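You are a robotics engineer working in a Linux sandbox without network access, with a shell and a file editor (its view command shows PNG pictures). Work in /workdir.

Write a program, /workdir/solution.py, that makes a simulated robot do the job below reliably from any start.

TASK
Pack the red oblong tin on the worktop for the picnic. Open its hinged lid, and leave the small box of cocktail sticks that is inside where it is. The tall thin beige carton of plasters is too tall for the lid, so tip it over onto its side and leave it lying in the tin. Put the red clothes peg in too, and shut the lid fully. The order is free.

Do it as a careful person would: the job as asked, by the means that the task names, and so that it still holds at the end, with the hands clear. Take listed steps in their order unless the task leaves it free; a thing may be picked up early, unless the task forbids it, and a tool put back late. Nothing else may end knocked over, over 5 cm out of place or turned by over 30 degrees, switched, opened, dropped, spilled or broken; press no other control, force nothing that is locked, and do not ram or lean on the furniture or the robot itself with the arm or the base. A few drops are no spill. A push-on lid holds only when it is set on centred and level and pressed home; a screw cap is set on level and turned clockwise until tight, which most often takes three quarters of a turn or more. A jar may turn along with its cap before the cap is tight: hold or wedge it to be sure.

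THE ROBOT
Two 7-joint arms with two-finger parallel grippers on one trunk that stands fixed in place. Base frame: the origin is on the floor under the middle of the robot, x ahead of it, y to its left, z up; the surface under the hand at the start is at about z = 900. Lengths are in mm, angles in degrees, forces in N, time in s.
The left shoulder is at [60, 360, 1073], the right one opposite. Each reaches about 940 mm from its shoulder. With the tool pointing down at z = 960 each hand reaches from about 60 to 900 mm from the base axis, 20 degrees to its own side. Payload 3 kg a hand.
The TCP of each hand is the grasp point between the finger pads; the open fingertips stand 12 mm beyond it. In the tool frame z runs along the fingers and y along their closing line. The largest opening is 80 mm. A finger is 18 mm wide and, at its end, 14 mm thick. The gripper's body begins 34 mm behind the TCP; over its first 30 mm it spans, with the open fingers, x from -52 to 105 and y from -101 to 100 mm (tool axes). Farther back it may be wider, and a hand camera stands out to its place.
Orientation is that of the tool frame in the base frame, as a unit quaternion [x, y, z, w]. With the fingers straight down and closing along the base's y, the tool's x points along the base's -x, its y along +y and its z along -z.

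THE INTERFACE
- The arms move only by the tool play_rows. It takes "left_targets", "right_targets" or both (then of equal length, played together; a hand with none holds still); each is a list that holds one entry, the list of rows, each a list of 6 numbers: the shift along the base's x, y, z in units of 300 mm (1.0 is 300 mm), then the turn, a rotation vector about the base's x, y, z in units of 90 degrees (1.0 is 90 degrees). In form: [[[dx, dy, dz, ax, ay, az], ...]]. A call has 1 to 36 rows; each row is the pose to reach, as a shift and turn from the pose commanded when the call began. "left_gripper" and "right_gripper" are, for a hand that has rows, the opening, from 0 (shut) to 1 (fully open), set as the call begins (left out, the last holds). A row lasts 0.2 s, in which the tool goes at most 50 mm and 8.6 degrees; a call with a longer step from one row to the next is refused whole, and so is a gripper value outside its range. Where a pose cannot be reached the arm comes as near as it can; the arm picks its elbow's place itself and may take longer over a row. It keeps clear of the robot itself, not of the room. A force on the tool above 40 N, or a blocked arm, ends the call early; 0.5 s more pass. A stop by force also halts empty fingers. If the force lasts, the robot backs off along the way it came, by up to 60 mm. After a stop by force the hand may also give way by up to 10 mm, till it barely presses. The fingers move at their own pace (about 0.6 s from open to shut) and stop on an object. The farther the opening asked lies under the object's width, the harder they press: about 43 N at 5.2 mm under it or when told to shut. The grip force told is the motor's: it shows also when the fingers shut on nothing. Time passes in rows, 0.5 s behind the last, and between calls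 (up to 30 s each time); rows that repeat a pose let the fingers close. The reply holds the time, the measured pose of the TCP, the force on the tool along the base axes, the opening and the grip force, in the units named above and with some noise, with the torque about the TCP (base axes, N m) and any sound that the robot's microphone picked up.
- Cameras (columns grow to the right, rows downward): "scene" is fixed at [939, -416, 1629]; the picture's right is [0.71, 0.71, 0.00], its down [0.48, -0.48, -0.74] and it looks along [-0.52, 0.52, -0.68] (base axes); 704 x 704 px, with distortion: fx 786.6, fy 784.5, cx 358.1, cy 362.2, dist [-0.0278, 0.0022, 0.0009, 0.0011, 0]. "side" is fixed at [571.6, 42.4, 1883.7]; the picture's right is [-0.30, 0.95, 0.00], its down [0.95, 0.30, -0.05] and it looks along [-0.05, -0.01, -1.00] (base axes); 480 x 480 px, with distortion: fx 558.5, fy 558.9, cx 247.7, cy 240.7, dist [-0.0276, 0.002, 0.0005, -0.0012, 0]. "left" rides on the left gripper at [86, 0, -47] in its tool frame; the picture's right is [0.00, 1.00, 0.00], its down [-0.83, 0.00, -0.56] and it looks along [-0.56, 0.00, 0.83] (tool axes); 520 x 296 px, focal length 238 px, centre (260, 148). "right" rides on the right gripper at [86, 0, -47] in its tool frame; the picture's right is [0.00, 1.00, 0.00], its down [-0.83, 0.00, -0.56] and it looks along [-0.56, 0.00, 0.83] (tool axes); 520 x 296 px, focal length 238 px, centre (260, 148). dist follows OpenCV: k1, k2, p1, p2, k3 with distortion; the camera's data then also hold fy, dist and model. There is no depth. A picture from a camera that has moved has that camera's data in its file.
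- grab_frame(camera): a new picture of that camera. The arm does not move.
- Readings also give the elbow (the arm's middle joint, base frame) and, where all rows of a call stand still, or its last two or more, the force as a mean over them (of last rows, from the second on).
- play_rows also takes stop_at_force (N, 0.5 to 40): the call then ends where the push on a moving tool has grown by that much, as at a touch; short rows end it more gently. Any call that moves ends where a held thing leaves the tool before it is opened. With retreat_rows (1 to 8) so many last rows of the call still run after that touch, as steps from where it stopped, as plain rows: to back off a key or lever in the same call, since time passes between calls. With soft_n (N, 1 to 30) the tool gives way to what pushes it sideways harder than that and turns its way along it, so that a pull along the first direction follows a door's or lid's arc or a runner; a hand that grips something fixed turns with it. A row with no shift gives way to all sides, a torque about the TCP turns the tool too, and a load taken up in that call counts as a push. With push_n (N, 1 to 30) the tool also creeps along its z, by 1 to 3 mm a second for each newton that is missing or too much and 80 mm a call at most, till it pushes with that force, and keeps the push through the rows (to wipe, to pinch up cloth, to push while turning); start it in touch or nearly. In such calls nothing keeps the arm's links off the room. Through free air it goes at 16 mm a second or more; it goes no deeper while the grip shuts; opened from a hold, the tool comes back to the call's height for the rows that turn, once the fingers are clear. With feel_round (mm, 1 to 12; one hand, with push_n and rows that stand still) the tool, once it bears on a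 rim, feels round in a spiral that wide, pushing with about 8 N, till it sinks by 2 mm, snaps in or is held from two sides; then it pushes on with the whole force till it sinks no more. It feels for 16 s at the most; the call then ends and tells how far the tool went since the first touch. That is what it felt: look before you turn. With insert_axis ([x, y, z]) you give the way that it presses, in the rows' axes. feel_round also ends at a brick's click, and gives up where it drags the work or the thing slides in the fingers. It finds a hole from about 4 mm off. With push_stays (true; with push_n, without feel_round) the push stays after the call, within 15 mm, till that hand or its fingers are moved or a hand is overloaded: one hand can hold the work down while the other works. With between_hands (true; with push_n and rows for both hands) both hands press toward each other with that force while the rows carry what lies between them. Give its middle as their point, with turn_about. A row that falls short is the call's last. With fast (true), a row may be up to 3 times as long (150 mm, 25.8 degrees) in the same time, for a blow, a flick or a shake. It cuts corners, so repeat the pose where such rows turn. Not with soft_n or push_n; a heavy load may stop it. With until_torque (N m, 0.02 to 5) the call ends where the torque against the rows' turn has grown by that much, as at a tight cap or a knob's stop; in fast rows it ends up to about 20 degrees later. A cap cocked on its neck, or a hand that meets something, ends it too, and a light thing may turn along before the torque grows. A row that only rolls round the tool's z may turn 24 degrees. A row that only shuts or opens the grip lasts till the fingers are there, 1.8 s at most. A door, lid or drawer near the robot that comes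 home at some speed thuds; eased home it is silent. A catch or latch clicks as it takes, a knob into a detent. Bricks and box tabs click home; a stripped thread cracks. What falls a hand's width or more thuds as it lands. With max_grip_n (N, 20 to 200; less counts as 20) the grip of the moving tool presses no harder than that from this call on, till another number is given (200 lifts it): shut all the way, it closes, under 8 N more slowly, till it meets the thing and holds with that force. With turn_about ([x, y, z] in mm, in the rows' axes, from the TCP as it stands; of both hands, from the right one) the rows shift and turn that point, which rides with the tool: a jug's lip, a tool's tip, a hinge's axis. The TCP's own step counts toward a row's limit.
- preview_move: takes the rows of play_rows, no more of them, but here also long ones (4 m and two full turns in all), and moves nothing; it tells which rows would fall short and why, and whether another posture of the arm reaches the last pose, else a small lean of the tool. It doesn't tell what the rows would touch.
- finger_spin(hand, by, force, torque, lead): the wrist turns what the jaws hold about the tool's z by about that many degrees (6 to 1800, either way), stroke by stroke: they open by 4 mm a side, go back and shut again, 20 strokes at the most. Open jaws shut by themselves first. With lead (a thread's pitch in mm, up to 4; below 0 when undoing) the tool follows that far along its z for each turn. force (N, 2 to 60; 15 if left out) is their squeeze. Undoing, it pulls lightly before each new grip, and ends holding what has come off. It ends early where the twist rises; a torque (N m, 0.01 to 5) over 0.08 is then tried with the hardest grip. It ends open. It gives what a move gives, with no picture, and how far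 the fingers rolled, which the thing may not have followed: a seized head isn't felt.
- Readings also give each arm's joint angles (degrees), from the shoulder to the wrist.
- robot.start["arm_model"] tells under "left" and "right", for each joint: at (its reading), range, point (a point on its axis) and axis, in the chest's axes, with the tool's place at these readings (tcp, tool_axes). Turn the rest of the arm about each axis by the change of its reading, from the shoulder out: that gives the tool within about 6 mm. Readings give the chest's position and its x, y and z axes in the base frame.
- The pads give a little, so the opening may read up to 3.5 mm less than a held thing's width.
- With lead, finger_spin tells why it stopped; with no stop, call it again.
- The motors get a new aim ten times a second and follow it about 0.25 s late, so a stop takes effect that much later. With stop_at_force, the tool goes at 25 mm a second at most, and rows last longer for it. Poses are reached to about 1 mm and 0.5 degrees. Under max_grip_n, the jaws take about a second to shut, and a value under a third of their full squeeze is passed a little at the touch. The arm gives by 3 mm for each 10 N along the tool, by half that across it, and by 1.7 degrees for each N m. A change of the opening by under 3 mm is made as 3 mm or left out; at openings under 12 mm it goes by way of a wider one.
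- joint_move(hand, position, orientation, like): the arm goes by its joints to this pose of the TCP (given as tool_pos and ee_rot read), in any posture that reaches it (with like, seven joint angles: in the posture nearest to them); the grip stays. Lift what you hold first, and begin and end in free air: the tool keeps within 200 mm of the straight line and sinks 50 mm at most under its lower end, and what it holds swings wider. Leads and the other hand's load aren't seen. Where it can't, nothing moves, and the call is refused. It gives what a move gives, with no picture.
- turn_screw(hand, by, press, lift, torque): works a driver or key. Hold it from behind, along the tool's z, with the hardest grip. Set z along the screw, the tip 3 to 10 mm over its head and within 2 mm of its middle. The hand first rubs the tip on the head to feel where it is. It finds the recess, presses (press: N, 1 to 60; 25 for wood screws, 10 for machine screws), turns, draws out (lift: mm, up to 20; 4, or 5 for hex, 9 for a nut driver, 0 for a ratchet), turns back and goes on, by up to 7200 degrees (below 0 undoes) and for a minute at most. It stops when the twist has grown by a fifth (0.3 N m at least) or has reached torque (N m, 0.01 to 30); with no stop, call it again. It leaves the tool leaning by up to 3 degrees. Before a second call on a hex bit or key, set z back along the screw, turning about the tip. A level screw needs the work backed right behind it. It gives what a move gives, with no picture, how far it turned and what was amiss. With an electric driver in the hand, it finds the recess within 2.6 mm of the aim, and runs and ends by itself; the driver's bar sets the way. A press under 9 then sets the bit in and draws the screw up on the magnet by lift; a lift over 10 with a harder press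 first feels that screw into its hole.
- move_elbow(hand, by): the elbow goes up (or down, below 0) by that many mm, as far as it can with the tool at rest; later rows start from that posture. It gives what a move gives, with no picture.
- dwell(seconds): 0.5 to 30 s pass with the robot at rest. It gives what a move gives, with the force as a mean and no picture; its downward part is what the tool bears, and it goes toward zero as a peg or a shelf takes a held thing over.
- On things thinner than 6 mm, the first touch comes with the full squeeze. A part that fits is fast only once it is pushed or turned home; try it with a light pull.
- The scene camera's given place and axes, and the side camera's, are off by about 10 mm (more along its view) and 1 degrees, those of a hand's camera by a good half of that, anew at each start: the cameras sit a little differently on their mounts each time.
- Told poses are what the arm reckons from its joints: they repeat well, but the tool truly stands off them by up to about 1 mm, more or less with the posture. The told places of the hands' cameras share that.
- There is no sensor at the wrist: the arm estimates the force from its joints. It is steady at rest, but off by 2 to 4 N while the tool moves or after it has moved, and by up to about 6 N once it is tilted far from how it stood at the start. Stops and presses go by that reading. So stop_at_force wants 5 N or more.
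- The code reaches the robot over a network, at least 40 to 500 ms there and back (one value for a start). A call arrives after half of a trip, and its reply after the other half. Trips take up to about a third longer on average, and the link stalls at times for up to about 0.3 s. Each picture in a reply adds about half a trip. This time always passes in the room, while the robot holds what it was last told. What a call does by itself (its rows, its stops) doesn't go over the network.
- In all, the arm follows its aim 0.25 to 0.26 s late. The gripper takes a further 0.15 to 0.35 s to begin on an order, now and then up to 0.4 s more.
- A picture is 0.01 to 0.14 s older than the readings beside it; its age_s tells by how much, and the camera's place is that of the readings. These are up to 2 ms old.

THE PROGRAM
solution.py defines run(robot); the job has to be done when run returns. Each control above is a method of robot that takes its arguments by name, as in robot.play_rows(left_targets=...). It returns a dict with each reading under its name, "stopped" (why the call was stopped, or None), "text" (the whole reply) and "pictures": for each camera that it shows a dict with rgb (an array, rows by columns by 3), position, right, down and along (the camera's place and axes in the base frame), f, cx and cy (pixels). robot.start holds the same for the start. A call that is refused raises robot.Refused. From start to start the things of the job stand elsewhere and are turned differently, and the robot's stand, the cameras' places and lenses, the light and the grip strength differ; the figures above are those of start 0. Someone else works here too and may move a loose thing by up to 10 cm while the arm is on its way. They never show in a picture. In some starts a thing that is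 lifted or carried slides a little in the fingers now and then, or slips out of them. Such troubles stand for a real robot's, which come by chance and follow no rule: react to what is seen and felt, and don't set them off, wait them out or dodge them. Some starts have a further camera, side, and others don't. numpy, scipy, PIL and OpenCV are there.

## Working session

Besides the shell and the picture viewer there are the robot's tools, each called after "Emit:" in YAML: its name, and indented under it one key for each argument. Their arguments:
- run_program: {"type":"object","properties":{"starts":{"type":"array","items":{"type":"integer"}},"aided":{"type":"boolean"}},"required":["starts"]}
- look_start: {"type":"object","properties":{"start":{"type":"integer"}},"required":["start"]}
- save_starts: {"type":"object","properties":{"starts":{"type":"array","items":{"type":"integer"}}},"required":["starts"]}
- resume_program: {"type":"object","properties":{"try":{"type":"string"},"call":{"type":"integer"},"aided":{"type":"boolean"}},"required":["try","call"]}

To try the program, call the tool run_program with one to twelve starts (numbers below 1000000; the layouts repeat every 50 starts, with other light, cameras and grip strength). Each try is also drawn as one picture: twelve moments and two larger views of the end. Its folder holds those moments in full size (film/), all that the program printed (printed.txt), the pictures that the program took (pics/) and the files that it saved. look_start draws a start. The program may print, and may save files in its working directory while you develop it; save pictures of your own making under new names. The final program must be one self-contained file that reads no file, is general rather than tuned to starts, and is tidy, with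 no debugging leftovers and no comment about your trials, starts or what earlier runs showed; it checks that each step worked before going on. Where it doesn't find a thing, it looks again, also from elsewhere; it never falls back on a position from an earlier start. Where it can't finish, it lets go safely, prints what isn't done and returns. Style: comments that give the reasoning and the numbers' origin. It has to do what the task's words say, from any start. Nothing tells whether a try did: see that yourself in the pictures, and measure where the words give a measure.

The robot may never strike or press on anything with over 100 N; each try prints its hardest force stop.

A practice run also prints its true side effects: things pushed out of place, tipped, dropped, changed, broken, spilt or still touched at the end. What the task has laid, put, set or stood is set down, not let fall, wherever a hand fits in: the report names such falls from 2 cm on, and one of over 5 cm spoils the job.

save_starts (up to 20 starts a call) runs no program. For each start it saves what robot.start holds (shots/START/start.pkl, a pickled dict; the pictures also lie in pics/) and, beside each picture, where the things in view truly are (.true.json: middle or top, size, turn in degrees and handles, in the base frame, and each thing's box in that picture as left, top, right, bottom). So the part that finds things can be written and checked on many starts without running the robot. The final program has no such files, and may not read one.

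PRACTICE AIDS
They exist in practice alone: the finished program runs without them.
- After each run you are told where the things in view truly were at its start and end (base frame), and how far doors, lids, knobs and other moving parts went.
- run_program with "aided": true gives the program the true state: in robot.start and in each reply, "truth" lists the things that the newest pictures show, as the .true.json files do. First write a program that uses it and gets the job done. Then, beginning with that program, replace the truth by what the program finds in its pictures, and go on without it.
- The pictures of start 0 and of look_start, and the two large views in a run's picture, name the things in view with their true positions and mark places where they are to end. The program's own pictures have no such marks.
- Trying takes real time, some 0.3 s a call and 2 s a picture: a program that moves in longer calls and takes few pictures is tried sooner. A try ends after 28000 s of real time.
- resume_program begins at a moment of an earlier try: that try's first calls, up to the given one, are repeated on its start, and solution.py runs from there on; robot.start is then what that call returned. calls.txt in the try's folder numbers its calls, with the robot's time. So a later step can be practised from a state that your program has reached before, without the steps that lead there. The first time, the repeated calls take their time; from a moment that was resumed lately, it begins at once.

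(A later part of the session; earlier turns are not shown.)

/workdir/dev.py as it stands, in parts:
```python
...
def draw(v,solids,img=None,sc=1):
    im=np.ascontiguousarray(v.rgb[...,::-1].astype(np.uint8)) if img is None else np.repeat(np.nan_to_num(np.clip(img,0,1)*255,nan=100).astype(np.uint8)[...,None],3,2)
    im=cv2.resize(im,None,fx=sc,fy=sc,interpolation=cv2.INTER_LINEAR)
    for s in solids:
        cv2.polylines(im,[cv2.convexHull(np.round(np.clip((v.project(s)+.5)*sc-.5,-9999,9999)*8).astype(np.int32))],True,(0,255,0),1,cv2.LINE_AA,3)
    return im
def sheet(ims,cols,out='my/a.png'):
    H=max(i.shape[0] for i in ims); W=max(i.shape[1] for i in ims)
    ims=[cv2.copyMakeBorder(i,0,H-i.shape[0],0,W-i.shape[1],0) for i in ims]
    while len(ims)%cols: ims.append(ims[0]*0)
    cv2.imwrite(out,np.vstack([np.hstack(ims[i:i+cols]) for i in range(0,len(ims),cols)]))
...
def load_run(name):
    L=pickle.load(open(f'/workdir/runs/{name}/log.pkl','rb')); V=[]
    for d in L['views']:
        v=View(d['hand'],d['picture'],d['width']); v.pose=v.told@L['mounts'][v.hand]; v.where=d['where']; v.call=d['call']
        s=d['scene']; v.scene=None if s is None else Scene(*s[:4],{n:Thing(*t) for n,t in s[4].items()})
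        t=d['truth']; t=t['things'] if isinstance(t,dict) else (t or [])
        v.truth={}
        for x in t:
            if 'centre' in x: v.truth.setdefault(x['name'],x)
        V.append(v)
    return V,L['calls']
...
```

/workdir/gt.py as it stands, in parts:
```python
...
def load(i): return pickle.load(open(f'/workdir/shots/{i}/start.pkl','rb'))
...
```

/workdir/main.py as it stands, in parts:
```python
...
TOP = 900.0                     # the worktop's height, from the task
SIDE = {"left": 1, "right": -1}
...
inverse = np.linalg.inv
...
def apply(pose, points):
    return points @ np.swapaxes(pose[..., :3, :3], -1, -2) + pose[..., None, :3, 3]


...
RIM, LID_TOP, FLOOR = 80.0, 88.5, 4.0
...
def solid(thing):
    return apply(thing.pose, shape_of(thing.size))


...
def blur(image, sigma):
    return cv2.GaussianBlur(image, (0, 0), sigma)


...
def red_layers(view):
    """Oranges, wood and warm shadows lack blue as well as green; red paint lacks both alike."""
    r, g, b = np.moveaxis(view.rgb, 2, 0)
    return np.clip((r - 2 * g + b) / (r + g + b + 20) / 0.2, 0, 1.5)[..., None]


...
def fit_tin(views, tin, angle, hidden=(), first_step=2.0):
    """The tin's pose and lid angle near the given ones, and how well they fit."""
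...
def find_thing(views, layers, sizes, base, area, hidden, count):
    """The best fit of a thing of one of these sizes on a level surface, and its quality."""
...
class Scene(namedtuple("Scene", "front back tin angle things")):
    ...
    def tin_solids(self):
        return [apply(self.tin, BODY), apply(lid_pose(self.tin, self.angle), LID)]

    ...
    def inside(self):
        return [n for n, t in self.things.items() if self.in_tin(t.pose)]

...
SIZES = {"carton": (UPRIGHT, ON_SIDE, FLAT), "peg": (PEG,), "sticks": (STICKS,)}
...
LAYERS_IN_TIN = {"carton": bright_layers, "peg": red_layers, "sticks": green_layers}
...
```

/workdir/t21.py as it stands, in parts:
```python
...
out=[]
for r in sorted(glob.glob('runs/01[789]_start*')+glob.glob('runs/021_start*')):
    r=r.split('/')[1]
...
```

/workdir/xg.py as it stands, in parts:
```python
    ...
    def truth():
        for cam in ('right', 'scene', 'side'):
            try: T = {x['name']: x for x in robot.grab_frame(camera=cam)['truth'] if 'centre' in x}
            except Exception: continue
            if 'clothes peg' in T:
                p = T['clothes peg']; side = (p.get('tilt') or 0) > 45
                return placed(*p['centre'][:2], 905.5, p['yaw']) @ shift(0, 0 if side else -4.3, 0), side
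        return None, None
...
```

Emit:
run_program:
  starts: [162,163,164,165,166,167,168,169,170,171,172,173]
  aided: true

```text
start 162: the program ran to its end; ended at 304 s after 141 calls; force stops 0; side effects: none; picture: runs/022_start162/film.png
truly, at the start (base frame, mm): crackers tin lid middle [575.0, 58.0, 985.0], turned to -0.0 degrees (shut 0.0, open 105.0); fabric plasters box middle [677.0, 399.0, 955.0], turned -92.0 degrees; clothes peg middle [581.0, -122.0, 905.0], turned 142.0 degrees; crackers tin middle [576.0, 58.0, 940.0], turned -86.0 degrees; clothes peg jaw middle [587.0, -115.0, 905.0], turned to -0.0 degrees (shut 0.0, open 17.0)
truly, at the end (base frame, mm): crackers tin lid middle [571.0, 58.0, 985.0], turned to -0.0 degrees (shut 0.0, open 105.0); fabric plasters box middle [569.0, 94.0, 939.0], turned -128.0 degrees; clothes peg middle [561.0, 45.0, 909.0], turned 6.0 degrees; crackers tin middle [571.0, 58.0, 940.0], turned -87.0 degrees
truly, parts that move: crackers tin lid turns from 0 (shut) to 105 (open) degrees: -0 at the start, -0 to 105 on the way, -0 at the end; clothes peg jaw turns from 0 (shut) to 17 (open) degrees: -0 at the start, -0 to -0 on the way, -0 at the end; linen top drawer slides from 0 (shut) to 380 (open) mm: 0 at the start, 0 to 0 on the way, 0 at the end; coffee mill drawer slides from 0 (shut) to 75 (open) mm: -0 at the start, -0 to -0 on the way, -0 at the end; egg boiler switch turns from 0 (shut) to 30 (open) degrees: -0 at the start, -0 to -0 on the way, -0 at the end; baking drawer slides from 0 (shut) to 380 (open) mm: 0 at the start, 0 to 0 on the way, 0 at the end; linen second drawer slides from 0 (shut) to 380 (open) mm: 0 at the start, 0 to 0 on the way,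 0 at the end

start 163: the program ran to its end; ended at 325 s after 143 calls; force stops 0; side effects: none; picture: runs/022_start163/film.png
truly, at the start (base frame, mm): crackers tin lid middle [592.0, -261.0, 985.0], turned to -0.0 degrees (shut 0.0, open 105.0); fabric plasters box middle [595.0, 370.0, 955.0], turned -5.0 degrees; clothes peg middle [636.0, -470.0, 905.0], turned -146.0 degrees; crackers tin middle [593.0, -261.0, 940.0], turned -98.0 degrees
truly, at the end (base frame, mm): crackers tin lid middle [588.0, -261.0, 985.0], turned to -0.0 degrees (shut 0.0, open 105.0); fabric plasters box middle [594.0, -226.0, 939.0], turned -157.0 degrees; clothes peg middle [574.0, -264.0, 906.0], turned 1.0 degrees; crackers tin middle [588.0, -261.0, 940.0], turned -98.0 degrees; clothes peg jaw middle [572.0, -264.0, 915.0], turned to -0.0 degrees (shut 0.0, open 17.0)
truly, parts that move: crackers tin lid turns from 0 (shut) to 105 (open) degrees: -0 at the start, -0 to 104.1 on the way, -0 at the end; clothes peg jaw turns from 0 (shut) to 17 (open) degrees: -0 at the start, -0 to -0 on the way, -0 at the end; coffee mill crank turns from 0 (shut) to 360 (open) degrees: 0 at the start, 0 to 0 on the way, 0 at the end; citrus press lever turns from -75 (shut) to 0 (open) degrees: -75 at the start, -75 to -75 on the way, -75 at the end; egg boiler switch turns from 0 (shut) to 30 (open) degrees: -0 at the start, -0 to -0 on the way, -0 at the end; baking drawer slides from 0 (shut) to 380 (open) mm: 0 at the start, 0 to 0 on the way, 0 at the end; milk frother button slides from 0 (shut) to 3 (open) mm: -0 at the start, -0 to -0 on the way, -0 at the end; linen top drawer slides from 0 (shut) to 380 (open) mm: 0 at the start, 0 to 0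 on the way, 0 at the end

start 164: the program ran to its end; ended at 382 s after 154 calls; force stops 0; side effects: none; picture: runs/022_start164/film.png
truly, at the start (base frame, mm): crackers tin lid middle [628.0, 34.0, 985.0], turned to -0.0 degrees (shut 0.0, open 105.0); fabric plasters box middle [741.0, 413.0, 955.0], turned 124.0 degrees; clothes peg middle [695.0, -216.0, 905.0], turned 55.0 degrees; crackers tin middle [627.0, 34.0, 940.0], turned 126.0 degrees
truly, at the end (base frame, mm): crackers tin lid middle [631.0, 37.0, 985.0], turned to -0.0 degrees (shut 0.0, open 105.0); fabric plasters box middle [652.0, 7.0, 939.0], turned 74.0 degrees; clothes peg middle [623.0, 54.0, 909.0], turned 40.0 degrees; crackers tin middle [631.0, 37.0, 940.0], turned 126.0 degrees
truly, parts that move: crackers tin lid turns from 0 (shut) to 105 (open) degrees: -0 at the start, -0 to 104.9 on the way, -0 at the end; clothes peg jaw turns from 0 (shut) to 17 (open) degrees: -0 at the start, -0 to -0 on the way, -0 at the end; milk frother button slides from 0 (shut) to 3 (open) mm: -0 at the start, -0 to -0 on the way, -0 at the end; coffee mill drawer slides from 0 (shut) to 75 (open) mm: -0 at the start, -0 to -0 on the way, -0 at the end; coffee mill crank turns from 0 (shut) to 360 (open) degrees: 0 at the start, 0 to 0 on the way, 0 at the end
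Looking again: the fingers met something on their way to the peg.

start 165: the program ran to its end; ended at 406 s after 177 calls; force stops 0; side effects: none; picture: runs/022_start165/film.png
truly, at the start (base frame, mm): crackers tin lid middle [614.0, -119.0, 985.0], turned to -0.0 degrees (shut 0.0, open 105.0); fabric plasters box middle [546.0, 379.0, 955.0], turned -123.0 degrees; clothes peg middle [734.0, -402.0, 905.0], turned 49.0 degrees; crackers tin middle [614.0, -118.0, 940.0], turned 5.0 degrees; clothes peg jaw middle [740.0, -408.0, 905.0], turned to -0.0 degrees (shut 0.0, open 17.0); egg middle [824.0, -350.0, 931.0], turned 0.0 degrees; egg middle [824.0, -298.0, 931.0], turned 0.0 degrees; egg middle [824.0, -402.0, 931.0], turned 0.0 degrees
truly, at the end (base frame, mm): crackers tin lid middle [613.0, -122.0, 985.0], turned to -0.0 degrees (shut 0.0, open 105.0); fabric plasters box middle [578.0, -125.0, 939.0], turned -73.0 degrees; clothes peg middle [628.0, -132.0, 909.0], turned 95.0 degrees; crackers tin middle [613.0, -121.0, 940.0], turned 5.0 degrees
truly, parts that move: crackers tin lid turns from 0 (shut) to 105 (open) degrees: -0 at the start, -0 to 105 on the way, -0 at the end; clothes peg jaw turns from 0 (shut) to 17 (open) degrees: -0 at the start, -0 to -0 on the way, -0 at the end; coffee mill crank turns from 0 (shut) to 360 (open) degrees: 0 at the start, 0 to 0 on the way, 0 at the end; coffee mill drawer slides from 0 (shut) to 75 (open) mm: -0 at the start, -0 to -0 on the way, -0 at the end; egg boiler switch turns from 0 (shut) to 30 (open) degrees: -0 at the start, -0 to -0 on the way, -0 at the end; baking drawer slides from 0 (shut) to 380 (open) mm: 0 at the start, 0 to 0 on the way,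 0 at the end; egg boiler lid turns from 0 (shut) to 92 (open) degrees: -0 at the start, -0 to -0 on the way, -0 at the end
Looking again: the peg isn't where it was.

start 166: the program ran to its end; ended at 317 s after 136 calls; force stops 0; side effects: none; picture: runs/022_start166/film.png
truly, at the start (base frame, mm): crackers tin lid middle [682.0, -40.0, 985.0], turned to -0.0 degrees (shut 0.0, open 105.0); fabric plasters box middle [704.0, 130.0, 955.0], turned 96.0 degrees; clothes peg middle [697.0, -217.0, 905.0], turned 179.0 degrees; crackers tin middle [682.0, -39.0, 940.0], turned -32.0 degrees
truly, at the end (base frame, mm): crackers tin lid middle [679.0, -44.0, 985.0], turned to -0.0 degrees (shut 0.0, open 105.0); fabric plasters box middle [648.0, -24.0, 939.0], turned 69.0 degrees; clothes peg middle [684.0, -64.0, 909.0], turned 58.0 degrees; crackers tin middle [679.0, -43.0, 940.0], turned -33.0 degrees
truly, parts that move: crackers tin lid turns from 0 (shut) to 105 (open) degrees: -0 at the start, -0 to 104.4 on the way, -0 at the end; clothes peg jaw turns from 0 (shut) to 17 (open) degrees: -0 at the start, -0 to 0.7 on the way, -0 at the end; linen top drawer slides from 0 (shut) to 380 (open) mm: 0 at the start, 0 to 0 on the way, 0 at the end; coffee mill drawer slides from 0 (shut) to 75 (open) mm: -0 at the start, -0 to -0 on the way, -0 at the end; linen second drawer slides from 0 (shut) to 380 (open) mm: 0 at the start, 0 to 0 on the way, 0 at the end; egg boiler switch turns from 0 (shut) to 30 (open) degrees: -0 at the start, -0 to -0 on the way, -0 at the end; coffee mill crank turns from 0 (shut) to 360 (open) degrees: 0 at the start, 0 to 0 on the way, 0 at the end

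start 167: the program ran to its end; ended at 317 s after 141 calls; force stops 0; side effects: none; picture: runs/022_start167/film.png
truly, at the start (base frame, mm): crackers tin lid middle [660.0, -54.0, 985.0], turned to -0.0 degrees (shut 0.0, open 105.0); fabric plasters box middle [639.0, 269.0, 955.0], turned 179.0 degrees; clothes peg middle [584.0, -196.0, 905.0], turned -99.0 degrees; crackers tin middle [660.0, -53.0, 940.0], turned 4.0 degrees; clothes peg jaw middle [576.0, -193.0, 905.0], turned to -0.0 degrees (shut 0.0, open 17.0)
truly, at the end (base frame, mm): crackers tin lid middle [661.0, -58.0, 985.0], turned to -0.0 degrees (shut 0.0, open 105.0); fabric plasters box middle [626.0, -61.0, 939.0], turned -73.0 degrees; clothes peg middle [680.0, -61.0, 909.0], turned -84.0 degrees; crackers tin middle [661.0, -58.0, 940.0], turned 4.0 degrees
truly, parts that move: crackers tin lid turns from 0 (shut) to 105 (open) degrees: -0 at the start, -0 to 105 on the way, -0 at the end; clothes peg jaw turns from 0 (shut) to 17 (open) degrees: -0 at the start, -0 to -0 on the way, -0 at the end; linen top drawer slides from 0 (shut) to 380 (open) mm: 0 at the start, 0 to 0 on the way, 0 at the end

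start 168: the program ran to its end; ended at 1128 s after 372 calls; force stops 0; side effects: none; picture: runs/022_start168/film.png
truly, at the start (base frame, mm): crackers tin lid middle [658.0, 58.0, 985.0], turned to -0.0 degrees (shut 0.0, open 105.0); fabric plasters box middle [685.0, 352.0, 955.0], turned 46.0 degrees; clothes peg middle [559.0, -128.0, 905.0], turned -87.0 degrees; crackers tin middle [659.0, 58.0, 940.0], turned -98.0 degrees; clothes peg jaw middle [551.0, -127.0, 905.0], turned to -0.0 degrees (shut 0.0, open 17.0)
truly, at the end (base frame, mm): crackers tin lid middle [701.0, 53.0, 1045.0], turned to 71.2 degrees (shut 0.0, open 105.0); fabric plasters box middle [640.0, 228.0, 935.0], turned -45.0 degrees; clothes peg middle [604.0, -121.0, 905.0], turned 135.0 degrees; crackers tin middle [655.0, 59.0, 940.0], turned -98.0 degrees
truly, parts that move: crackers tin lid turns from 0 (shut) to 105 (open) degrees: -0 at the start, -0 to 71.2 on the way, 71.2 at the end; clothes peg jaw turns from 0 (shut) to 17 (open) degrees: -0 at the start, -0 to -0 on the way, -0 at the end; coffee mill drawer slides from 0 (shut) to 75 (open) mm: -0 at the start, -0 to -0 on the way, -0 at the end; egg boiler switch turns from 0 (shut) to 30 (open) degrees: -0 at the start, -0 to -0 on the way, -0 at the end; linen top drawer slides from 0 (shut) to 380 (open) mm: 0 at the start, 0 to 0 on the way, 0 at the end; baking drawer slides from 0 (shut) to 380 (open) mm: 0 at the start, 0 to 0 on the way, 0 at the end; milk frother button slides from 0 (shut) to 3 (open) mm: -0 at the start, -0 to -0 on the way, -0 at the end
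Looking again: the tin isn't where it was.
Looking again: the tin isn't where it was.
Looking again: the tin isn't where it was.
Looking again: the tin isn't where it was.
Looking again: the tin isn't where it was.
Looking again: the tin isn't where it was.
Looking again: the tin isn't where it was.
Looking again: the tin isn't where it was.
Looking again: the tin isn't where it was.
Looking again: the tin isn't where it was.
Looking again: the tin isn't where it was.
Looking again: the tin isn't where it was.
Not done: packing the carton, packing the peg, shutting the lid on them; too much went wrong.

start 169: the program ran to its end; ended at 283 s after 118 calls; force stops 0; side effects: none; picture: runs/022_start169/film.png
truly, at the start (base frame, mm): crackers tin lid middle [670.0, -55.0, 985.0], turned to -0.0 degrees (shut 0.0, open 105.0); fabric plasters box middle [711.0, 216.0, 955.0], turned 134.0 degrees; clothes peg middle [673.0, -339.0, 905.0], turned 50.0 degrees; crackers tin middle [670.0, -54.0, 940.0], turned -11.0 degrees; clothes peg jaw middle [679.0, -345.0, 905.0], turned to -0.0 degrees (shut 0.0, open 17.0)
truly, at the end (base frame, mm): crackers tin lid middle [670.0, -57.0, 985.0], turned to -0.0 degrees (shut 0.0, open 105.0); fabric plasters box middle [636.0, -51.0, 939.0], turned -71.0 degrees; clothes peg middle [699.0, -77.0, 915.0], turned 75.0 degrees; crackers tin middle [670.0, -57.0, 940.0], turned -11.0 degrees
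truly, parts that move: crackers tin lid turns from 0 (shut) to 105 (open) degrees: -0 at the start, -0 to 104.9 on the way, -0 at the end; clothes peg jaw turns from 0 (shut) to 17 (open) degrees: -0 at the start, -0 to -0 on the way, -0 at the end; egg boiler switch turns from 0 (shut) to 30 (open) degrees: -0 at the start, -0 to -0 on the way, -0 at the end; coffee mill drawer slides from 0 (shut) to 75 (open) mm: -0 at the start, -0 to -0 on the way, -0 at the end; milk frother button slides from 0 (shut) to 3 (open) mm: -0 at the start, -0 to -0 on the way, -0 at the end; linen top drawer slides from 0 (shut) to 380 (open) mm: 0 at the start, 0 to 0 on the way, 0 at the end; coffee mill crank turns from 0 (shut) to 360 (open) degrees: 0 at the start, 0 to 0 on the way, 0 at the end; linen second drawer slides from 0 (shut) to 380 (open) mm: 0 at the start, 0 to 0 on the way, 0 at the end

start 170: the program ran to its end; ended at 333 s after 125 calls; force stops 0; side effects: none; picture: runs/022_start170/film.png
truly, at the start (base frame, mm): crackers tin lid middle [664.0, 69.0, 985.0], turned to -0.0 degrees (shut 0.0, open 105.0); fabric plasters box middle [586.0, 464.0, 955.0], turned 68.0 degrees; clothes peg middle [669.0, -458.0, 905.0], turned 44.0 degrees; crackers tin middle [663.0, 69.0, 940.0], turned 72.0 degrees
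truly, at the end (base frame, mm): crackers tin lid middle [668.0, 68.0, 985.0], turned to -0.0 degrees (shut 0.0, open 105.0); fabric plasters box middle [675.0, 93.0, 939.0], turned -142.0 degrees; crackers tin top [667.0, 68.0, 904.0], turned 72.0 degrees; clothes peg middle [669.0, 61.0, 909.0], turned -16.0 degrees; crackers tin middle [667.0, 68.0, 940.0], turned 72.0 degrees
truly, parts that move: crackers tin lid turns from 0 (shut) to 105 (open) degrees: -0 at the start, -0 to 105 on the way, -0 at the end; clothes peg jaw turns from 0 (shut) to 17 (open) degrees: -0 at the start, -0 to -0 on the way, -0 at the end; coffee mill crank turns from 0 (shut) to 360 (open) degrees: 0 at the start, 0 to 0 on the way, 0 at the end; coffee mill drawer slides from 0 (shut) to 75 (open) mm: -0 at the start, -0 to -0 on the way, -0 at the end; egg boiler switch turns from 0 (shut) to 30 (open) degrees: -0 at the start, -0 to -0 on the way, -0 at the end; linen top drawer slides from 0 (shut) to 380 (open) mm: 0 at the start, 0 to 0 on the way, 0 at the end; baking drawer slides from 0 (shut) to 380 (open) mm: 0 at the start, 0 to 0 on the way, 0 at the end; milk frother button slides from 0 (shut) to 3 (open) mm: -0 at the start, -0 to -0 on the way, -0 at the end

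start 171: the program ran to its end; ended at 417 s after 172 calls; force stops 0; side effects: none; picture: runs/022_start171/film.png
truly, at the start (base frame, mm): crackers tin lid middle [576.0, 46.0, 985.0], turned to -0.0 degrees (shut 0.0, open 105.0); fabric plasters box middle [553.0, 234.0, 955.0], turned 30.0 degrees; clothes peg middle [557.0, -464.0, 905.0], turned -146.0 degrees; crackers tin middle [577.0, 46.0, 940.0], turned -83.0 degrees
truly, at the end (base frame, mm): crackers tin lid middle [573.0, 46.0, 985.0], turned to -0.0 degrees (shut 0.0, open 105.0); fabric plasters box middle [571.0, 83.0, 939.0], turned -142.0 degrees; clothes peg middle [558.0, 31.0, 909.0], turned 10.0 degrees; crackers tin middle [574.0, 46.0, 940.0], turned -83.0 degrees
truly, parts that move: crackers tin lid turns from 0 (shut) to 105 (open) degrees: -0 at the start, -0 to 105 on the way, -0 at the end; clothes peg jaw turns from 0 (shut) to 17 (open) degrees: -0 at the start, -0 to -0 on the way, -0 at the end; coffee mill crank turns from 0 (shut) to 360 (open) degrees: 0 at the start, 0 to 0 on the way, 0 at the end; citrus press lever turns from -75 (shut) to 0 (open) degrees: -75 at the start, -75 to -75 on the way, -75 at the end; linen top drawer slides from 0 (shut) to 380 (open) mm: 0 at the start, 0 to 0 on the way, 0 at the end; baking drawer slides from 0 (shut) to 380 (open) mm: 0 at the start, 0 to 0 on the way, 0 at the end; milk frother button slides from 0 (shut) to 3 (open) mm: -0 at the start, -0 to -0 on the way, -0 at the end; coffee mill drawer slides from 0 (shut) to 75 (open) mm: -0 at the start, -0 to -0 on the way, -0 at the end
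Looking again: the peg isn't in the fingers as it should be.

start 172: the program ran to its end; ended at 481 s after 193 calls; force stops 0; side effects: none; picture: runs/022_start172/film.png
truly, at the start (base frame, mm): crackers tin lid middle [653.0, -21.0, 985.0], turned to -0.0 degrees (shut 0.0, open 105.0); fabric plasters box middle [628.0, 132.0, 955.0], turned 111.0 degrees; clothes peg middle [753.0, -444.0, 905.0], turned 115.0 degrees; crackers tin middle [653.0, -20.0, 940.0], turned -32.0 degrees; clothes peg jaw middle [761.0, -441.0, 905.0], turned to -0.0 degrees (shut 0.0, open 17.0); egg middle [824.0, -400.0, 931.0], turned 0.0 degrees; egg middle [824.0, -348.0, 931.0], turned 0.0 degrees; egg middle [824.0, -452.0, 931.0], turned 0.0 degrees; egg tray middle [850.0, -400.0, 921.0], turned -90.0 degrees; egg middle [876.0, -400.0, 931.0], turned 0.0 degrees; egg middle [876.0, -348.0, 931.0], turned 0.0 degrees
truly, at the end (base frame, mm): crackers tin lid middle [650.0, -24.0, 985.0], turned to -0.0 degrees (shut 0.0, open 105.0); fabric plasters box middle [621.0, -5.0, 939.0], turned 86.0 degrees; clothes peg middle [662.0, -39.0, 909.0], turned -117.0 degrees; crackers tin middle [650.0, -24.0, 940.0], turned -32.0 degrees
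truly, parts that move: crackers tin lid turns from 0 (shut) to 105 (open) degrees: -0 at the start, -0 to 104.5 on the way, -0 at the end; clothes peg jaw turns from 0 (shut) to 17 (open) degrees: -0 at the start, -0 to -0 on the way, -0 at the end; citrus press lever turns from -75 (shut) to 0 (open) degrees: -75 at the start, -75 to -75 on the way, -75 at the end; egg boiler switch turns from 0 (shut) to 30 (open) degrees: -0 at the start, -0 to -0 on the way, -0 at the end; linen top drawer slides from 0 (shut) to 380 (open) mm: 0 at the start, 0 to 0 on the way, 0 at the end; coffee mill drawer slides from 0 (shut) to 75 (open) mm: -0 at the start, -0 to -0 on the way, -0 at the end; baking drawer slides from 0 (shut) to 380 (open) mm: 0 at the start, 0 to 0 on the way, 0 at the end; egg boiler lid turns from 0 (shut) to 92 (open) degrees: -0 at the start, -0 to -0 on the way, -0 at the end
Looking again: the peg isn't where it was.
Looking again: the carton isn't in the fingers as it should be.

start 173: the program ran to its end; ended at 300 s after 142 calls; force stops 0; side effects: none; picture: runs/022_start173/film.png
truly, at the start (base frame, mm): crackers tin lid middle [673.0, 103.0, 985.0], turned to -0.0 degrees (shut 0.0, open 105.0); fabric plasters box middle [529.0, 367.0, 955.0], turned 76.0 degrees; clothes peg middle [717.0, -250.0, 905.0], turned 42.0 degrees; crackers tin middle [673.0, 104.0, 940.0], turned 35.0 degrees; milk jug middle [840.0, 302.0, 955.0], turned 130.0 degrees
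truly, at the end (base frame, mm): crackers tin lid middle [673.0, 106.0, 985.0], turned to -0.0 degrees (shut 0.0, open 105.0); fabric plasters box middle [643.0, 87.0, 939.0], turned -5.0 degrees; clothes peg middle [677.0, 90.0, 909.0], turned -51.0 degrees; crackers tin middle [673.0, 107.0, 940.0], turned 35.0 degrees
truly, parts that move: crackers tin lid turns from 0 (shut) to 105 (open) degrees: -0 at the start, -0 to 105 on the way, -0 at the end; linen top drawer slides from 0 (shut) to 380 (open) mm: 0 at the start, 0 to 0 on the way, 0 at the end; coffee mill drawer slides from 0 (shut) to 75 (open) mm: -0 at the start, -0 to -0 on the way, -0 at the end; clothes peg jaw turns from 0 (shut) to 17 (open) degrees: -0 at the start, -0 to -0 on the way, -0 at the end; egg boiler switch turns from 0 (shut) to 30 (open) degrees: -0 at the start, -0 to -0 on the way, -0 at the end; egg boiler lid turns from 0 (shut) to 92 (open) degrees: -0 at the start, -0 to -0 on the way, -0 at the end; citrus press lever turns from -75 (shut) to 0 (open) degrees: -75 at the start, -75 to -75 on the way, -75 at the end
```

```bash
cd /workdir; sed -n 14,40p runs/022_start168/log.txt | cut -c1-200; python3 - <<'E'
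from dev import *
V,C=load_run('022_start168')
idx=[i for i,v in enumerate(V) if v.where[-2]=='approach_lid'][:3]; print(idx)
ims=[]
for i in idx[1:]:
    v=V[i]; print(v.truth['crackers tin'],v.scene.angle)
    ims+=[draw(v,v.scene.tin_solids(),sc=1.5),draw(v,[],img=red_layers(v)[...,0]/1.5,sc=1.5)]
sheet(ims,2)
E
```

```text
  139 v15 width 12.60 12
  140 v16 width 12.50 12
  151 v17 width 12.50 12
  153 v17 put short 0.58 None
  159 v18 peg (607.5 -117.8 905.5|135.0 p-0.0)h11 0.76 (607.6 -117.8 905.5|135.0 p-0.0)h11 0.77
  165 v18 lid left 0.00 0.00
  172 v19 tin (660.5 58.8 900.0|171.6 p-0.0) 0.00 0.51
  188 v19 lid short 0.51 27.80 None
  192 v19 lid left 10.00 0.00
  193 v20 tin (656.5 60.3 900.0|171.9 p-0.0) 70.10 0.33
  193 v20 MISHAP the tin isn't where it was
  237 v28 tin (654.8 59.3 900.0|172.3 p-0.0) 70.50 0.49
  237 v28 carton (639.6 228.9 935.0|44.2 p-0.0)h70 0.68
  237 v28 peg (607.1 -118.0 905.5|134.6 p-0.0)h11 0.71
  273 v28 lid left 10.00 0.00
  279 v29 tin (656.8 60.8 900.0|172.1 p-0.0) 70.20 0.33
  279 v29 MISHAP the tin isn't where it was
  319 v37 tin (654.8 59.6 900.0|171.9 p-0.0) 70.50 0.47
  319 v37 carton (640.3 228.4 935.0|44.5 p-0.0)h70 0.60
  319 v37 peg (607.8 -118.5 905.5|135.0 p-0.0)h11 0.68
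  355 v37 lid left 10.00 0.00
  361 v38 tin (656.8 61.1 900.0|171.9 p-0.0) 70.20 0.32
  361 v38 MISHAP the tin isn't where it was
  401 v46 tin (654.6 59.3 900.0|172.2 p-0.0) 70.50 0.48
  401 v46 carton (640.0 228.0 935.0|44.5 p-0.0)h70 0.61
  401 v46 peg (607.6 -118.5 905.5|134.6 p-0.0)h11 0.68
  440 v46 lid left 10.00 0.00
[19, 20, 29]
{'name': 'crackers tin', 'centre': [655.0, 59.0, 940.0], 'size': [180.0, 130.0, 80.0], 'yaw': -98.0, 'tilt': 0, 'foot_top_z': [900.0, 980.0]} 68.0
{'name': 'crackers tin', 'centre': [655.0, 59.0, 940.0], 'size': [180.0, 130.0, 80.0], 'yaw': -98.0, 'tilt': 0, 'foot_top_z': [900.0, 980.0]} 70.5
```

View /workdir/my/a.png

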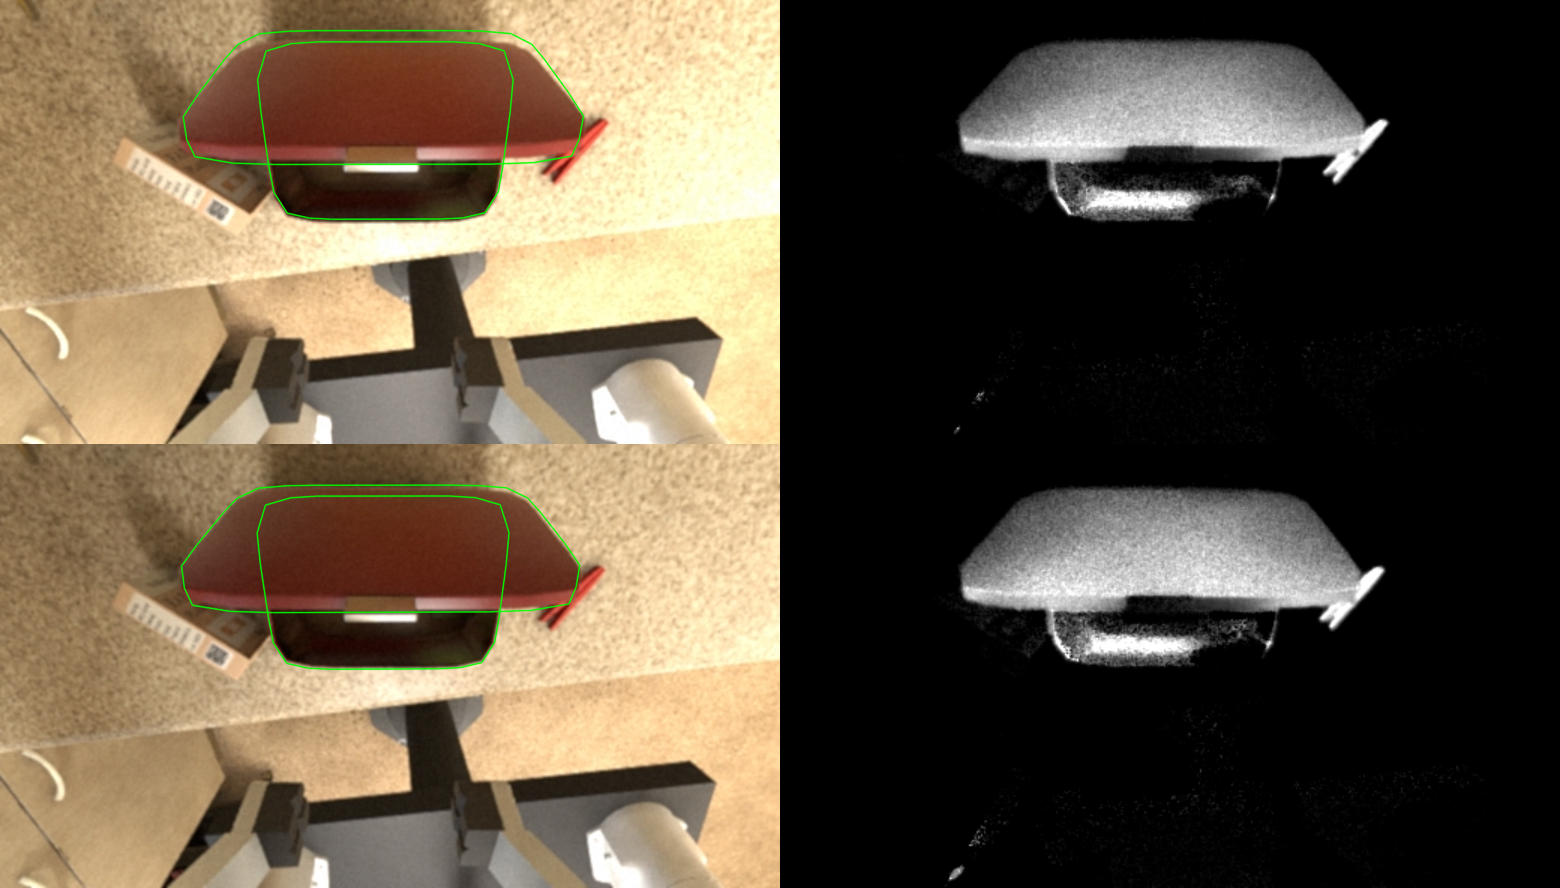

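```bash
cd /workdir; cat > t24.py <<'E'
from dev import *
import re,collections
Q=collections.defaultdict(list)
for r in sorted(glob.glob('runs/01[789]_start*')+glob.glob('runs/02[1-9]_start*')):
    W=[d['where'] for d in pickle.load(open(r+'/log.pkl','rb'))['views']]
    for l in open(r+'/log.txt'):
        m=re.match(r' *\d+ v(\d+) (tin|carton|peg|inside \w+) (\(.*?\)(h\d+)?|None) ([-\d.]+)( [-\d.]+)?',l)
        if not m: continue
        w=W[int(m[1])]; q=float(m[6]) if m[2]=='tin' else float(m[5])
        key=m[2]+' '+(w[-3] if w[-2] in('look_at','approach_lid') else w[-2])
        if m[2]=='tin' and 'survey' in key: key+=' open' if float(m[5]) else ' shut'
        Q[key].append((q,r[7:].replace('start','')+'v'+m[1]))
for k,v in sorted(Q.items()):
    v.sort(); seen=set(); low=[x for x in v if not (x[1].split('v')[0] in seen or seen.add(x[1].split('v')[0]))][:7]
    print('%-28s n%3d med %.2f'%(k,len(v),v[len(v)//2][0]),' '.join('%.2f:%s'%x for x in low))
E
python3 t24.py
```

```text
carton find_outside          n 15 med 0.42 0.36:9_56v142 0.53:2_172v25 0.58:8_77v11 0.65:8_65v11
carton look_inside           n 24 med 0.68 0.55:9_79v50 0.59:1_159v31 0.63:8_67v48 0.63:9_52v73 0.64:9_67v78 0.66:1_153v32 0.68:7_6v58
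carton pack                  n  1 med 0.49 0.49:7_22v47
carton step                  n 12 med 0.72 0.60:7_37v12 0.63:7_16v12 0.64:7_2v12 0.65:7_6v12 0.72:7_22v12 0.72:7_38v12 0.76:7_5v12
carton survey                n 84 med 0.63 0.37:9_56v30 0.38:8_77v7 0.39:8_65v7 0.50:2_172v21 0.55:2_168v7 0.57:1_152v23 0.57:8_67v7
carton take                  n108 med 0.73 0.48:2_166v26 0.50:1_152v37 0.50:8_70v22 0.55:1_155v40 0.56:1_156v13 0.56:9_52v74 0.57:8_71v21
carton transfer              n 79 med 0.74 0.25:7_22v49 0.40:9_67v23 0.49:9_86v13 0.52:7_2v8 0.54:1_156v17 0.54:7_16v26 0.56:9_52v58
carton work                  n 15 med 0.63 0.54:7_2v7 0.55:7_6v7 0.58:7_37v7 0.60:7_30v17 0.63:7_10v7 0.63:7_5v7 0.64:7_22v7
inside carton look_inside    n 80 med 0.68 0.13:7_1v32 0.16:1_161v31 0.19:8_67v48 0.20:9_67v100 0.21:9_81v30 0.22:2_164v25 0.22:7_22v42
inside peg look_inside       n 73 med 0.70 0.05:1_160v53 0.06:9_81v30 0.07:8_64v28 0.07:9_79v62 0.08:1_161v31 0.09:7_1v32 0.10:8_67v65
inside sticks look_inside    n 56 med 0.79 0.52:2_162v20 0.59:7_5v15 0.62:8_68v21 0.64:7_10v20 0.65:1_150v20 0.65:8_62v15 0.65:8_78v26
peg find_outside             n  3 med 0.74 0.68:2_172v26 0.74:8_77v11 0.76:8_65v11
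peg look_inside              n 17 med 0.69 0.62:9_79v62 0.64:8_67v48 0.65:9_67v78 0.68:1_160v53 0.70:1_161v31 0.73:2_164v25 0.75:1_159v31
peg pack                     n  1 med 0.74 0.74:7_30v36
peg step                     n 10 med 0.70 0.45:7_6v38 0.60:7_2v17 0.66:7_10v17 0.66:7_30v28 0.69:7_37v27 0.70:7_22v17 0.72:7_16v17
peg survey                   n 70 med 0.70 0.62:8_74v7 0.63:2_168v7 0.63:8_71v7 0.64:2_171v22 0.64:2_172v7 0.65:9_84v7 0.66:1_159v7
peg take                     n110 med 0.72 0.10:2_165v13 0.14:8_76v13 0.32:2_172v13 0.48:8_78v13 0.48:9_67v79 0.49:8_67v32 0.51:1_160v54
peg transfer                 n 66 med 0.72 0.46:7_6v42 0.47:7_30v32 0.47:8_67v36 0.51:9_67v83 0.53:1_155v31 0.53:1_157v27 0.54:7_22v26
peg work                     n 14 med 0.69 0.60:7_10v7 0.64:7_22v7 0.65:7_37v22 0.66:7_30v17 0.66:7_6v23 0.70:7_16v7 0.70:7_5v7
tin lift_lid                 n 58 med 0.54 0.38:8_75v13 0.39:1_150v18 0.42:1_154v14 0.42:2_163v19 0.42:9_83v13 0.44:9_67v52 0.45:8_67v18
tin look_inside              n193 med 0.61 0.43:7_37v40 0.49:2_166v30 0.49:9_67v66 0.51:8_67v90 0.53:2_164v35 0.54:2_163v21 0.55:8_71v20
tin push_lid                 n 69 med 0.53 0.32:2_168v101 0.41:2_163v20 0.42:1_151v20 0.42:8_68v20 0.42:8_71v14 0.43:1_158v19 0.44:7_1v20
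tin put                      n 94 med 0.56 0.04:8_67v79 0.41:1_150v29 0.44:8_70v20 0.44:9_86v39 0.48:1_157v51 0.49:1_160v40 0.49:2_173v29
tin shut_lid                 n 57 med 0.56 0.42:8_67v96 0.43:8_78v37 0.44:2_164v36 0.45:8_68v32 0.46:1_158v31 0.46:2_163v32 0.46:2_172v53
tin survey open              n 34 med 0.51 0.47:2_168v100 0.49:1_153v31 0.49:1_159v30 0.49:1_160v52 0.50:9_67v77 0.51:8_67v30 0.52:9_79v61
tin survey shut              n 73 med 0.62 0.53:2_163v7 0.54:8_71v7 0.55:2_171v7 0.55:8_78v23 0.56:8_75v7 0.56:9_67v31 0.57:2_172v21
tin transfer                 n 20 med 0.54 0.39:7_37v39 0.40:7_6v45 0.47:7_10v24 0.51:7_22v29 0.53:7_16v24 0.53:7_5v19 0.54:7_1v36
tin work                     n 18 med 0.62 0.50:7_37v22 0.55:7_22v41 0.56:7_10v7 0.56:7_6v57 0.59:7_16v7 0.60:7_1v31 0.62:7_5v7
```

```bash
cd /workdir; cat > t25.py <<'E'
from dev import *
rows=[]
for r in sorted(glob.glob('runs/01[789]_start*')+glob.glob('runs/02[1-9]_start*')):
    L=pickle.load(open(r+'/log.pkl','rb'))['views'][:8]
    for h in SIDE:
        s=[];m=[];nz=[]
        for d in L:
            if d['hand']!=h: continue
            rgb=np.float32(d['picture']['rgb']); g=np.log(rgb.mean(2)+10)
            def gr(sg):
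                b=blur(g,sg); return np.hypot(cv2.Sobel(b,-1,1,0),cv2.Sobel(b,-1,0,1))
            a,b=gr(0.6),gr(2.0); k=(a>np.percentile(a,99))&(a>=cv2.dilate(a,np.ones((3,3)))*0.97)
            ratio=np.median(a[k]/b[k]); s.append(ratio); m.append(np.median(rgb.reshape(-1,3),0)); nz.append((rgb.max(2)>=254).mean())
        rows.append((np.mean(s),r[5:],h,np.mean(m,0),np.mean(nz)))
rows.sort(key=lambda r:r[0])
print(np.percentile([r[0] for r in rows],[0,5,25,50,75,100]))
for r in rows[:10]: print('%.2f'%r[0],*r[1:4],'%.2f'%r[4])
print([ (k,'%.2f'%r[0],r[2],r[3]) for k,r in enumerate(rows) if '168' in r[1]])
c=np.array([r[3] for r in rows]); print('r/g',np.percentile(c[:,0]/c[:,1],[0,5,50,95,100]),'b/g',np.percentile(c[:,2]/c[:,1],[0,5,50,95,100]),'g',np.percentile(c[:,1],[0,5,50,95,100]),'sat',np.percentile([r[4] for r in rows],[50,95,100]))
E
python3 t25.py
```

```text
[1.89 1.98 2.24 2.41 2.6  3.11]
1.89 018_start67 left [124.25 102.75  74.25] 0.00
1.89 019_start67 left [124.25 102.75  74.25] 0.00
1.90 017_start37 left [132.5 115.   87.5] 0.00
1.96 017_start2 left [161.25 125.    86.  ] 0.01
1.97 021_start158 left [132.75 107.25  80.25] 0.00
1.97 017_start10 right [125.    97.75  67.75] 0.00
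1.98 018_start74 right [126.75 105.    76.5 ] 0.00
1.98 017_start6 left [126.5 101.   75. ] 0.00
1.99 022_start166 right [158.25 130.5   94.  ] 0.01
2.00 021_start154 left [131.5 107.   77. ] 0.00
[(10, '2.01', 'left', array([179. , 143.5, 104.5], dtype=float32)), (85, '2.59', 'right', array([153. , 126.5,  92.5], dtype=float32))]
r/g [1.13 1.16 1.22 1.31 1.34] b/g [0.67 0.69 0.73 0.76 0.77] g [ 84.25  97.69 110.5  138.81 147.  ] sat [0.   0.02 0.07]
```

```bash
cd /workdir; cat >> t24.py <<'E'
for k in Q:
    if k.startswith('inside'): print(k,' '.join('%.2f:%s'%x for x in Q[k] if 0.2<x[0]<0.6))
E
python3 t24.py | tail -3
```

```text
inside sticks look_inside 0.52:2_162v20 0.59:7_5v15
inside carton look_inside 0.21:8_67v31 0.21:9_81v30 0.22:2_164v25 0.22:7_22v42 0.22:8_67v65 0.22:9_67v66 0.23:1_160v36 0.23:9_52v73 0.25:9_79v62 0.26:9_67v78 0.27:1_157v47 0.27:1_159v31 0.27:9_79v79 0.28:9_79v35 0.29:9_79v50 0.30:9_52v53 0.34:8_64v28 0.35:1_153v32 0.36:7_6v58 0.49:9_86v40 0.51:1_161v41 0.55:8_64v38 0.58:2_165v44
inside peg look_inside 0.50:1_160v58 0.55:7_10v30 0.58:8_74v20 0.59:7_30v46
```

```bash
cd /workdir; python3 - <<'E'
from dev import *
ims=[]
for r,i,name in (('019_start86',40,'carton'),('021_start161',41,'carton'),('018_start64',38,'carton'),('021_start160',58,'peg'),('022_start162',20,'sticks'),('017_start6',58,'carton')):
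    V,C=load_run(r); v=V[i]; tin=fit_tin([v],v.scene.tin,v.scene.angle,[],4.0)[0]
    t,q=find_thing([v], LAYERS_IN_TIN[name], SIZES[name], TOP + FLOOR, (tin, (110, 160)), [], 4); print(r,q,t.size)
    im=draw(v,[solid(t)],sc=2); ims.append(im[100:520,260:780])
sheet(ims,3)
E
```

```text
019_start86 0.4871652514465892 (110, 25, 70)
021_start161 0.5065033560861903 (110, 25, 70)
018_start64 0.5490814006802405 (110, 25, 70)
021_start160 0.5014503402985683 (72, 17, 11)
022_start162 0.5197485516425325 (75, 40, 25)
017_start6 0.3638460627360201 (110, 70, 25)
```

View /workdir/my/a.png

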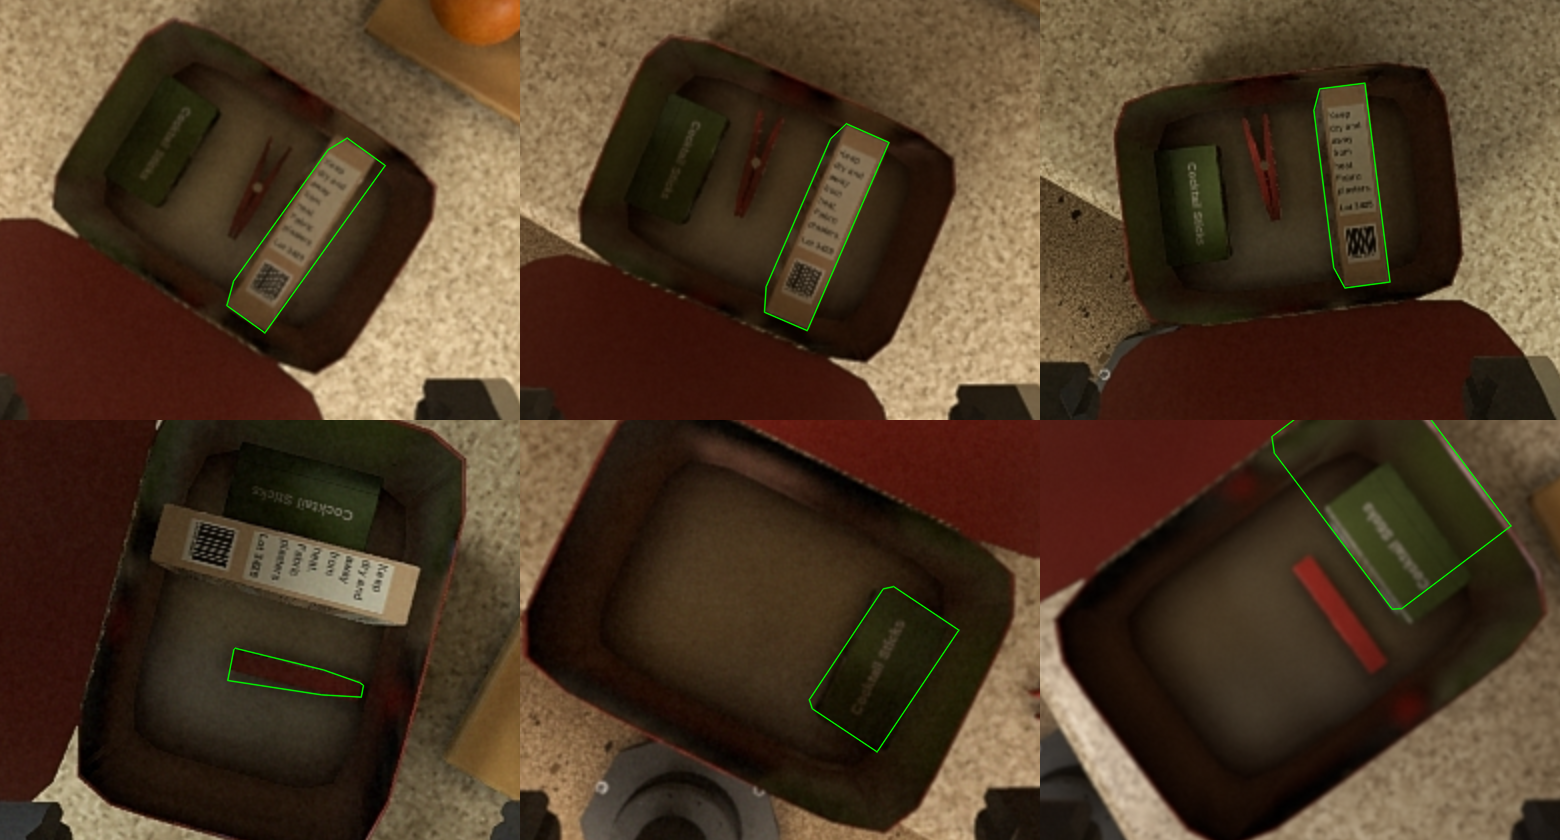

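```bash
cd /workdir; cat > t26.py <<'E'
from dev import *
import sys
out=[]
R=sorted(glob.glob('runs/01[789]_start*')+glob.glob('runs/02[1-9]_start*'))[int(sys.argv[1])::2]
for r in R:
    V,C=load_run(r[5:])
    for i,v in enumerate(V):
        if v.where[-3]!='look_inside': continue
        tin,ang,_=fit_tin([v],v.scene.tin,v.scene.angle,[],4.0)
        for name,key in (('carton','fabric plasters box'),('peg','clothes peg')):
            if name in v.scene.inside(): continue
            t,q=find_thing([v], LAYERS_IN_TIN[name], SIZES[name], TOP + FLOOR, (tin, (110, 160)), [], 4)
            tr=v.truth.get(key); inside=bool(tr) and (abs(apply(inverse(tin),np.array([tr['centre']]))[0])<(65,90,80)).all()
            over=(abs(apply(inverse(tin),solid(t))[:,:2])-(65,90)).max() if t else 99
            out.append((name,inside,q,over,t and t.size[2],r[5:],i))
pickle.dump(out,open(f'my/in{sys.argv[1]}.pkl','wb'))
E
export OMP_NUM_THREADS=1; python3 t26.py 0 & python3 t26.py 1; wait; python3 - <<'E'
import pickle
o=pickle.load(open('/workdir/my/in0.pkl','rb'))+pickle.load(open('/workdir/my/in1.pkl','rb'))
for n in ('carton','peg'):
    T=sorted([x for x in o if x[0]==n and x[1]],key=lambda x:x[2]); F=sorted([x for x in o if x[0]==n and not x[1]],key=lambda x:-x[2])
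    print(n,len(T),len(F),'true low',[('%.2f'%x[2],round(x[3])) for x in T[:5]],'max over',max(x[3] for x in T))
    print('  false',[('%.2f'%x[2],round(x[3]),x[4]) for x in F[:10]])
    print('  false within',[('%.2f'%x[2],round(x[3]),x[4],x[5],x[6]) for x in F if x[3]<3][:5])
E
```

```text
carton 46 111 true low [('0.49', -9), ('0.51', -9), ('0.55', -9), ('0.58', -9), ('0.60', -10)] max over -6.758611755253355
  false [('0.39', -4, 110), ('0.38', 29, 25), ('0.38', 12, 70), ('0.37', 29, 25), ('0.35', 12, 110), ('0.35', 8, 110), ('0.34', 29, 25), ('0.34', 28, 25), ('0.34', 27, 25), ('0.34', 28, 25)]
  false within [('0.39', -4, 110, '021_start152', 36), ('0.33', -7, 25, '019_start84', 15), ('0.33', -19, 110, '019_start84', 20), ('0.31', -11, 110, '021_start157', 30), ('0.30', -3, 110, '022_start163', 26)]
peg 46 63 true low [('0.50', -7), ('0.58', -19), ('0.61', -23), ('0.61', -21), ('0.61', -12)] max over -6.846436868692422
  false [('0.14', 18, 11), ('0.14', 22, 11), ('0.14', 23, 11), ('0.14', 26, 11), ('0.13', 28, 11), ('0.12', 17, 11), ('0.12', 22, 11), ('0.12', 20, 11), ('0.12', 25, 11), ('0.12', 23, 11)]
  false within []
```

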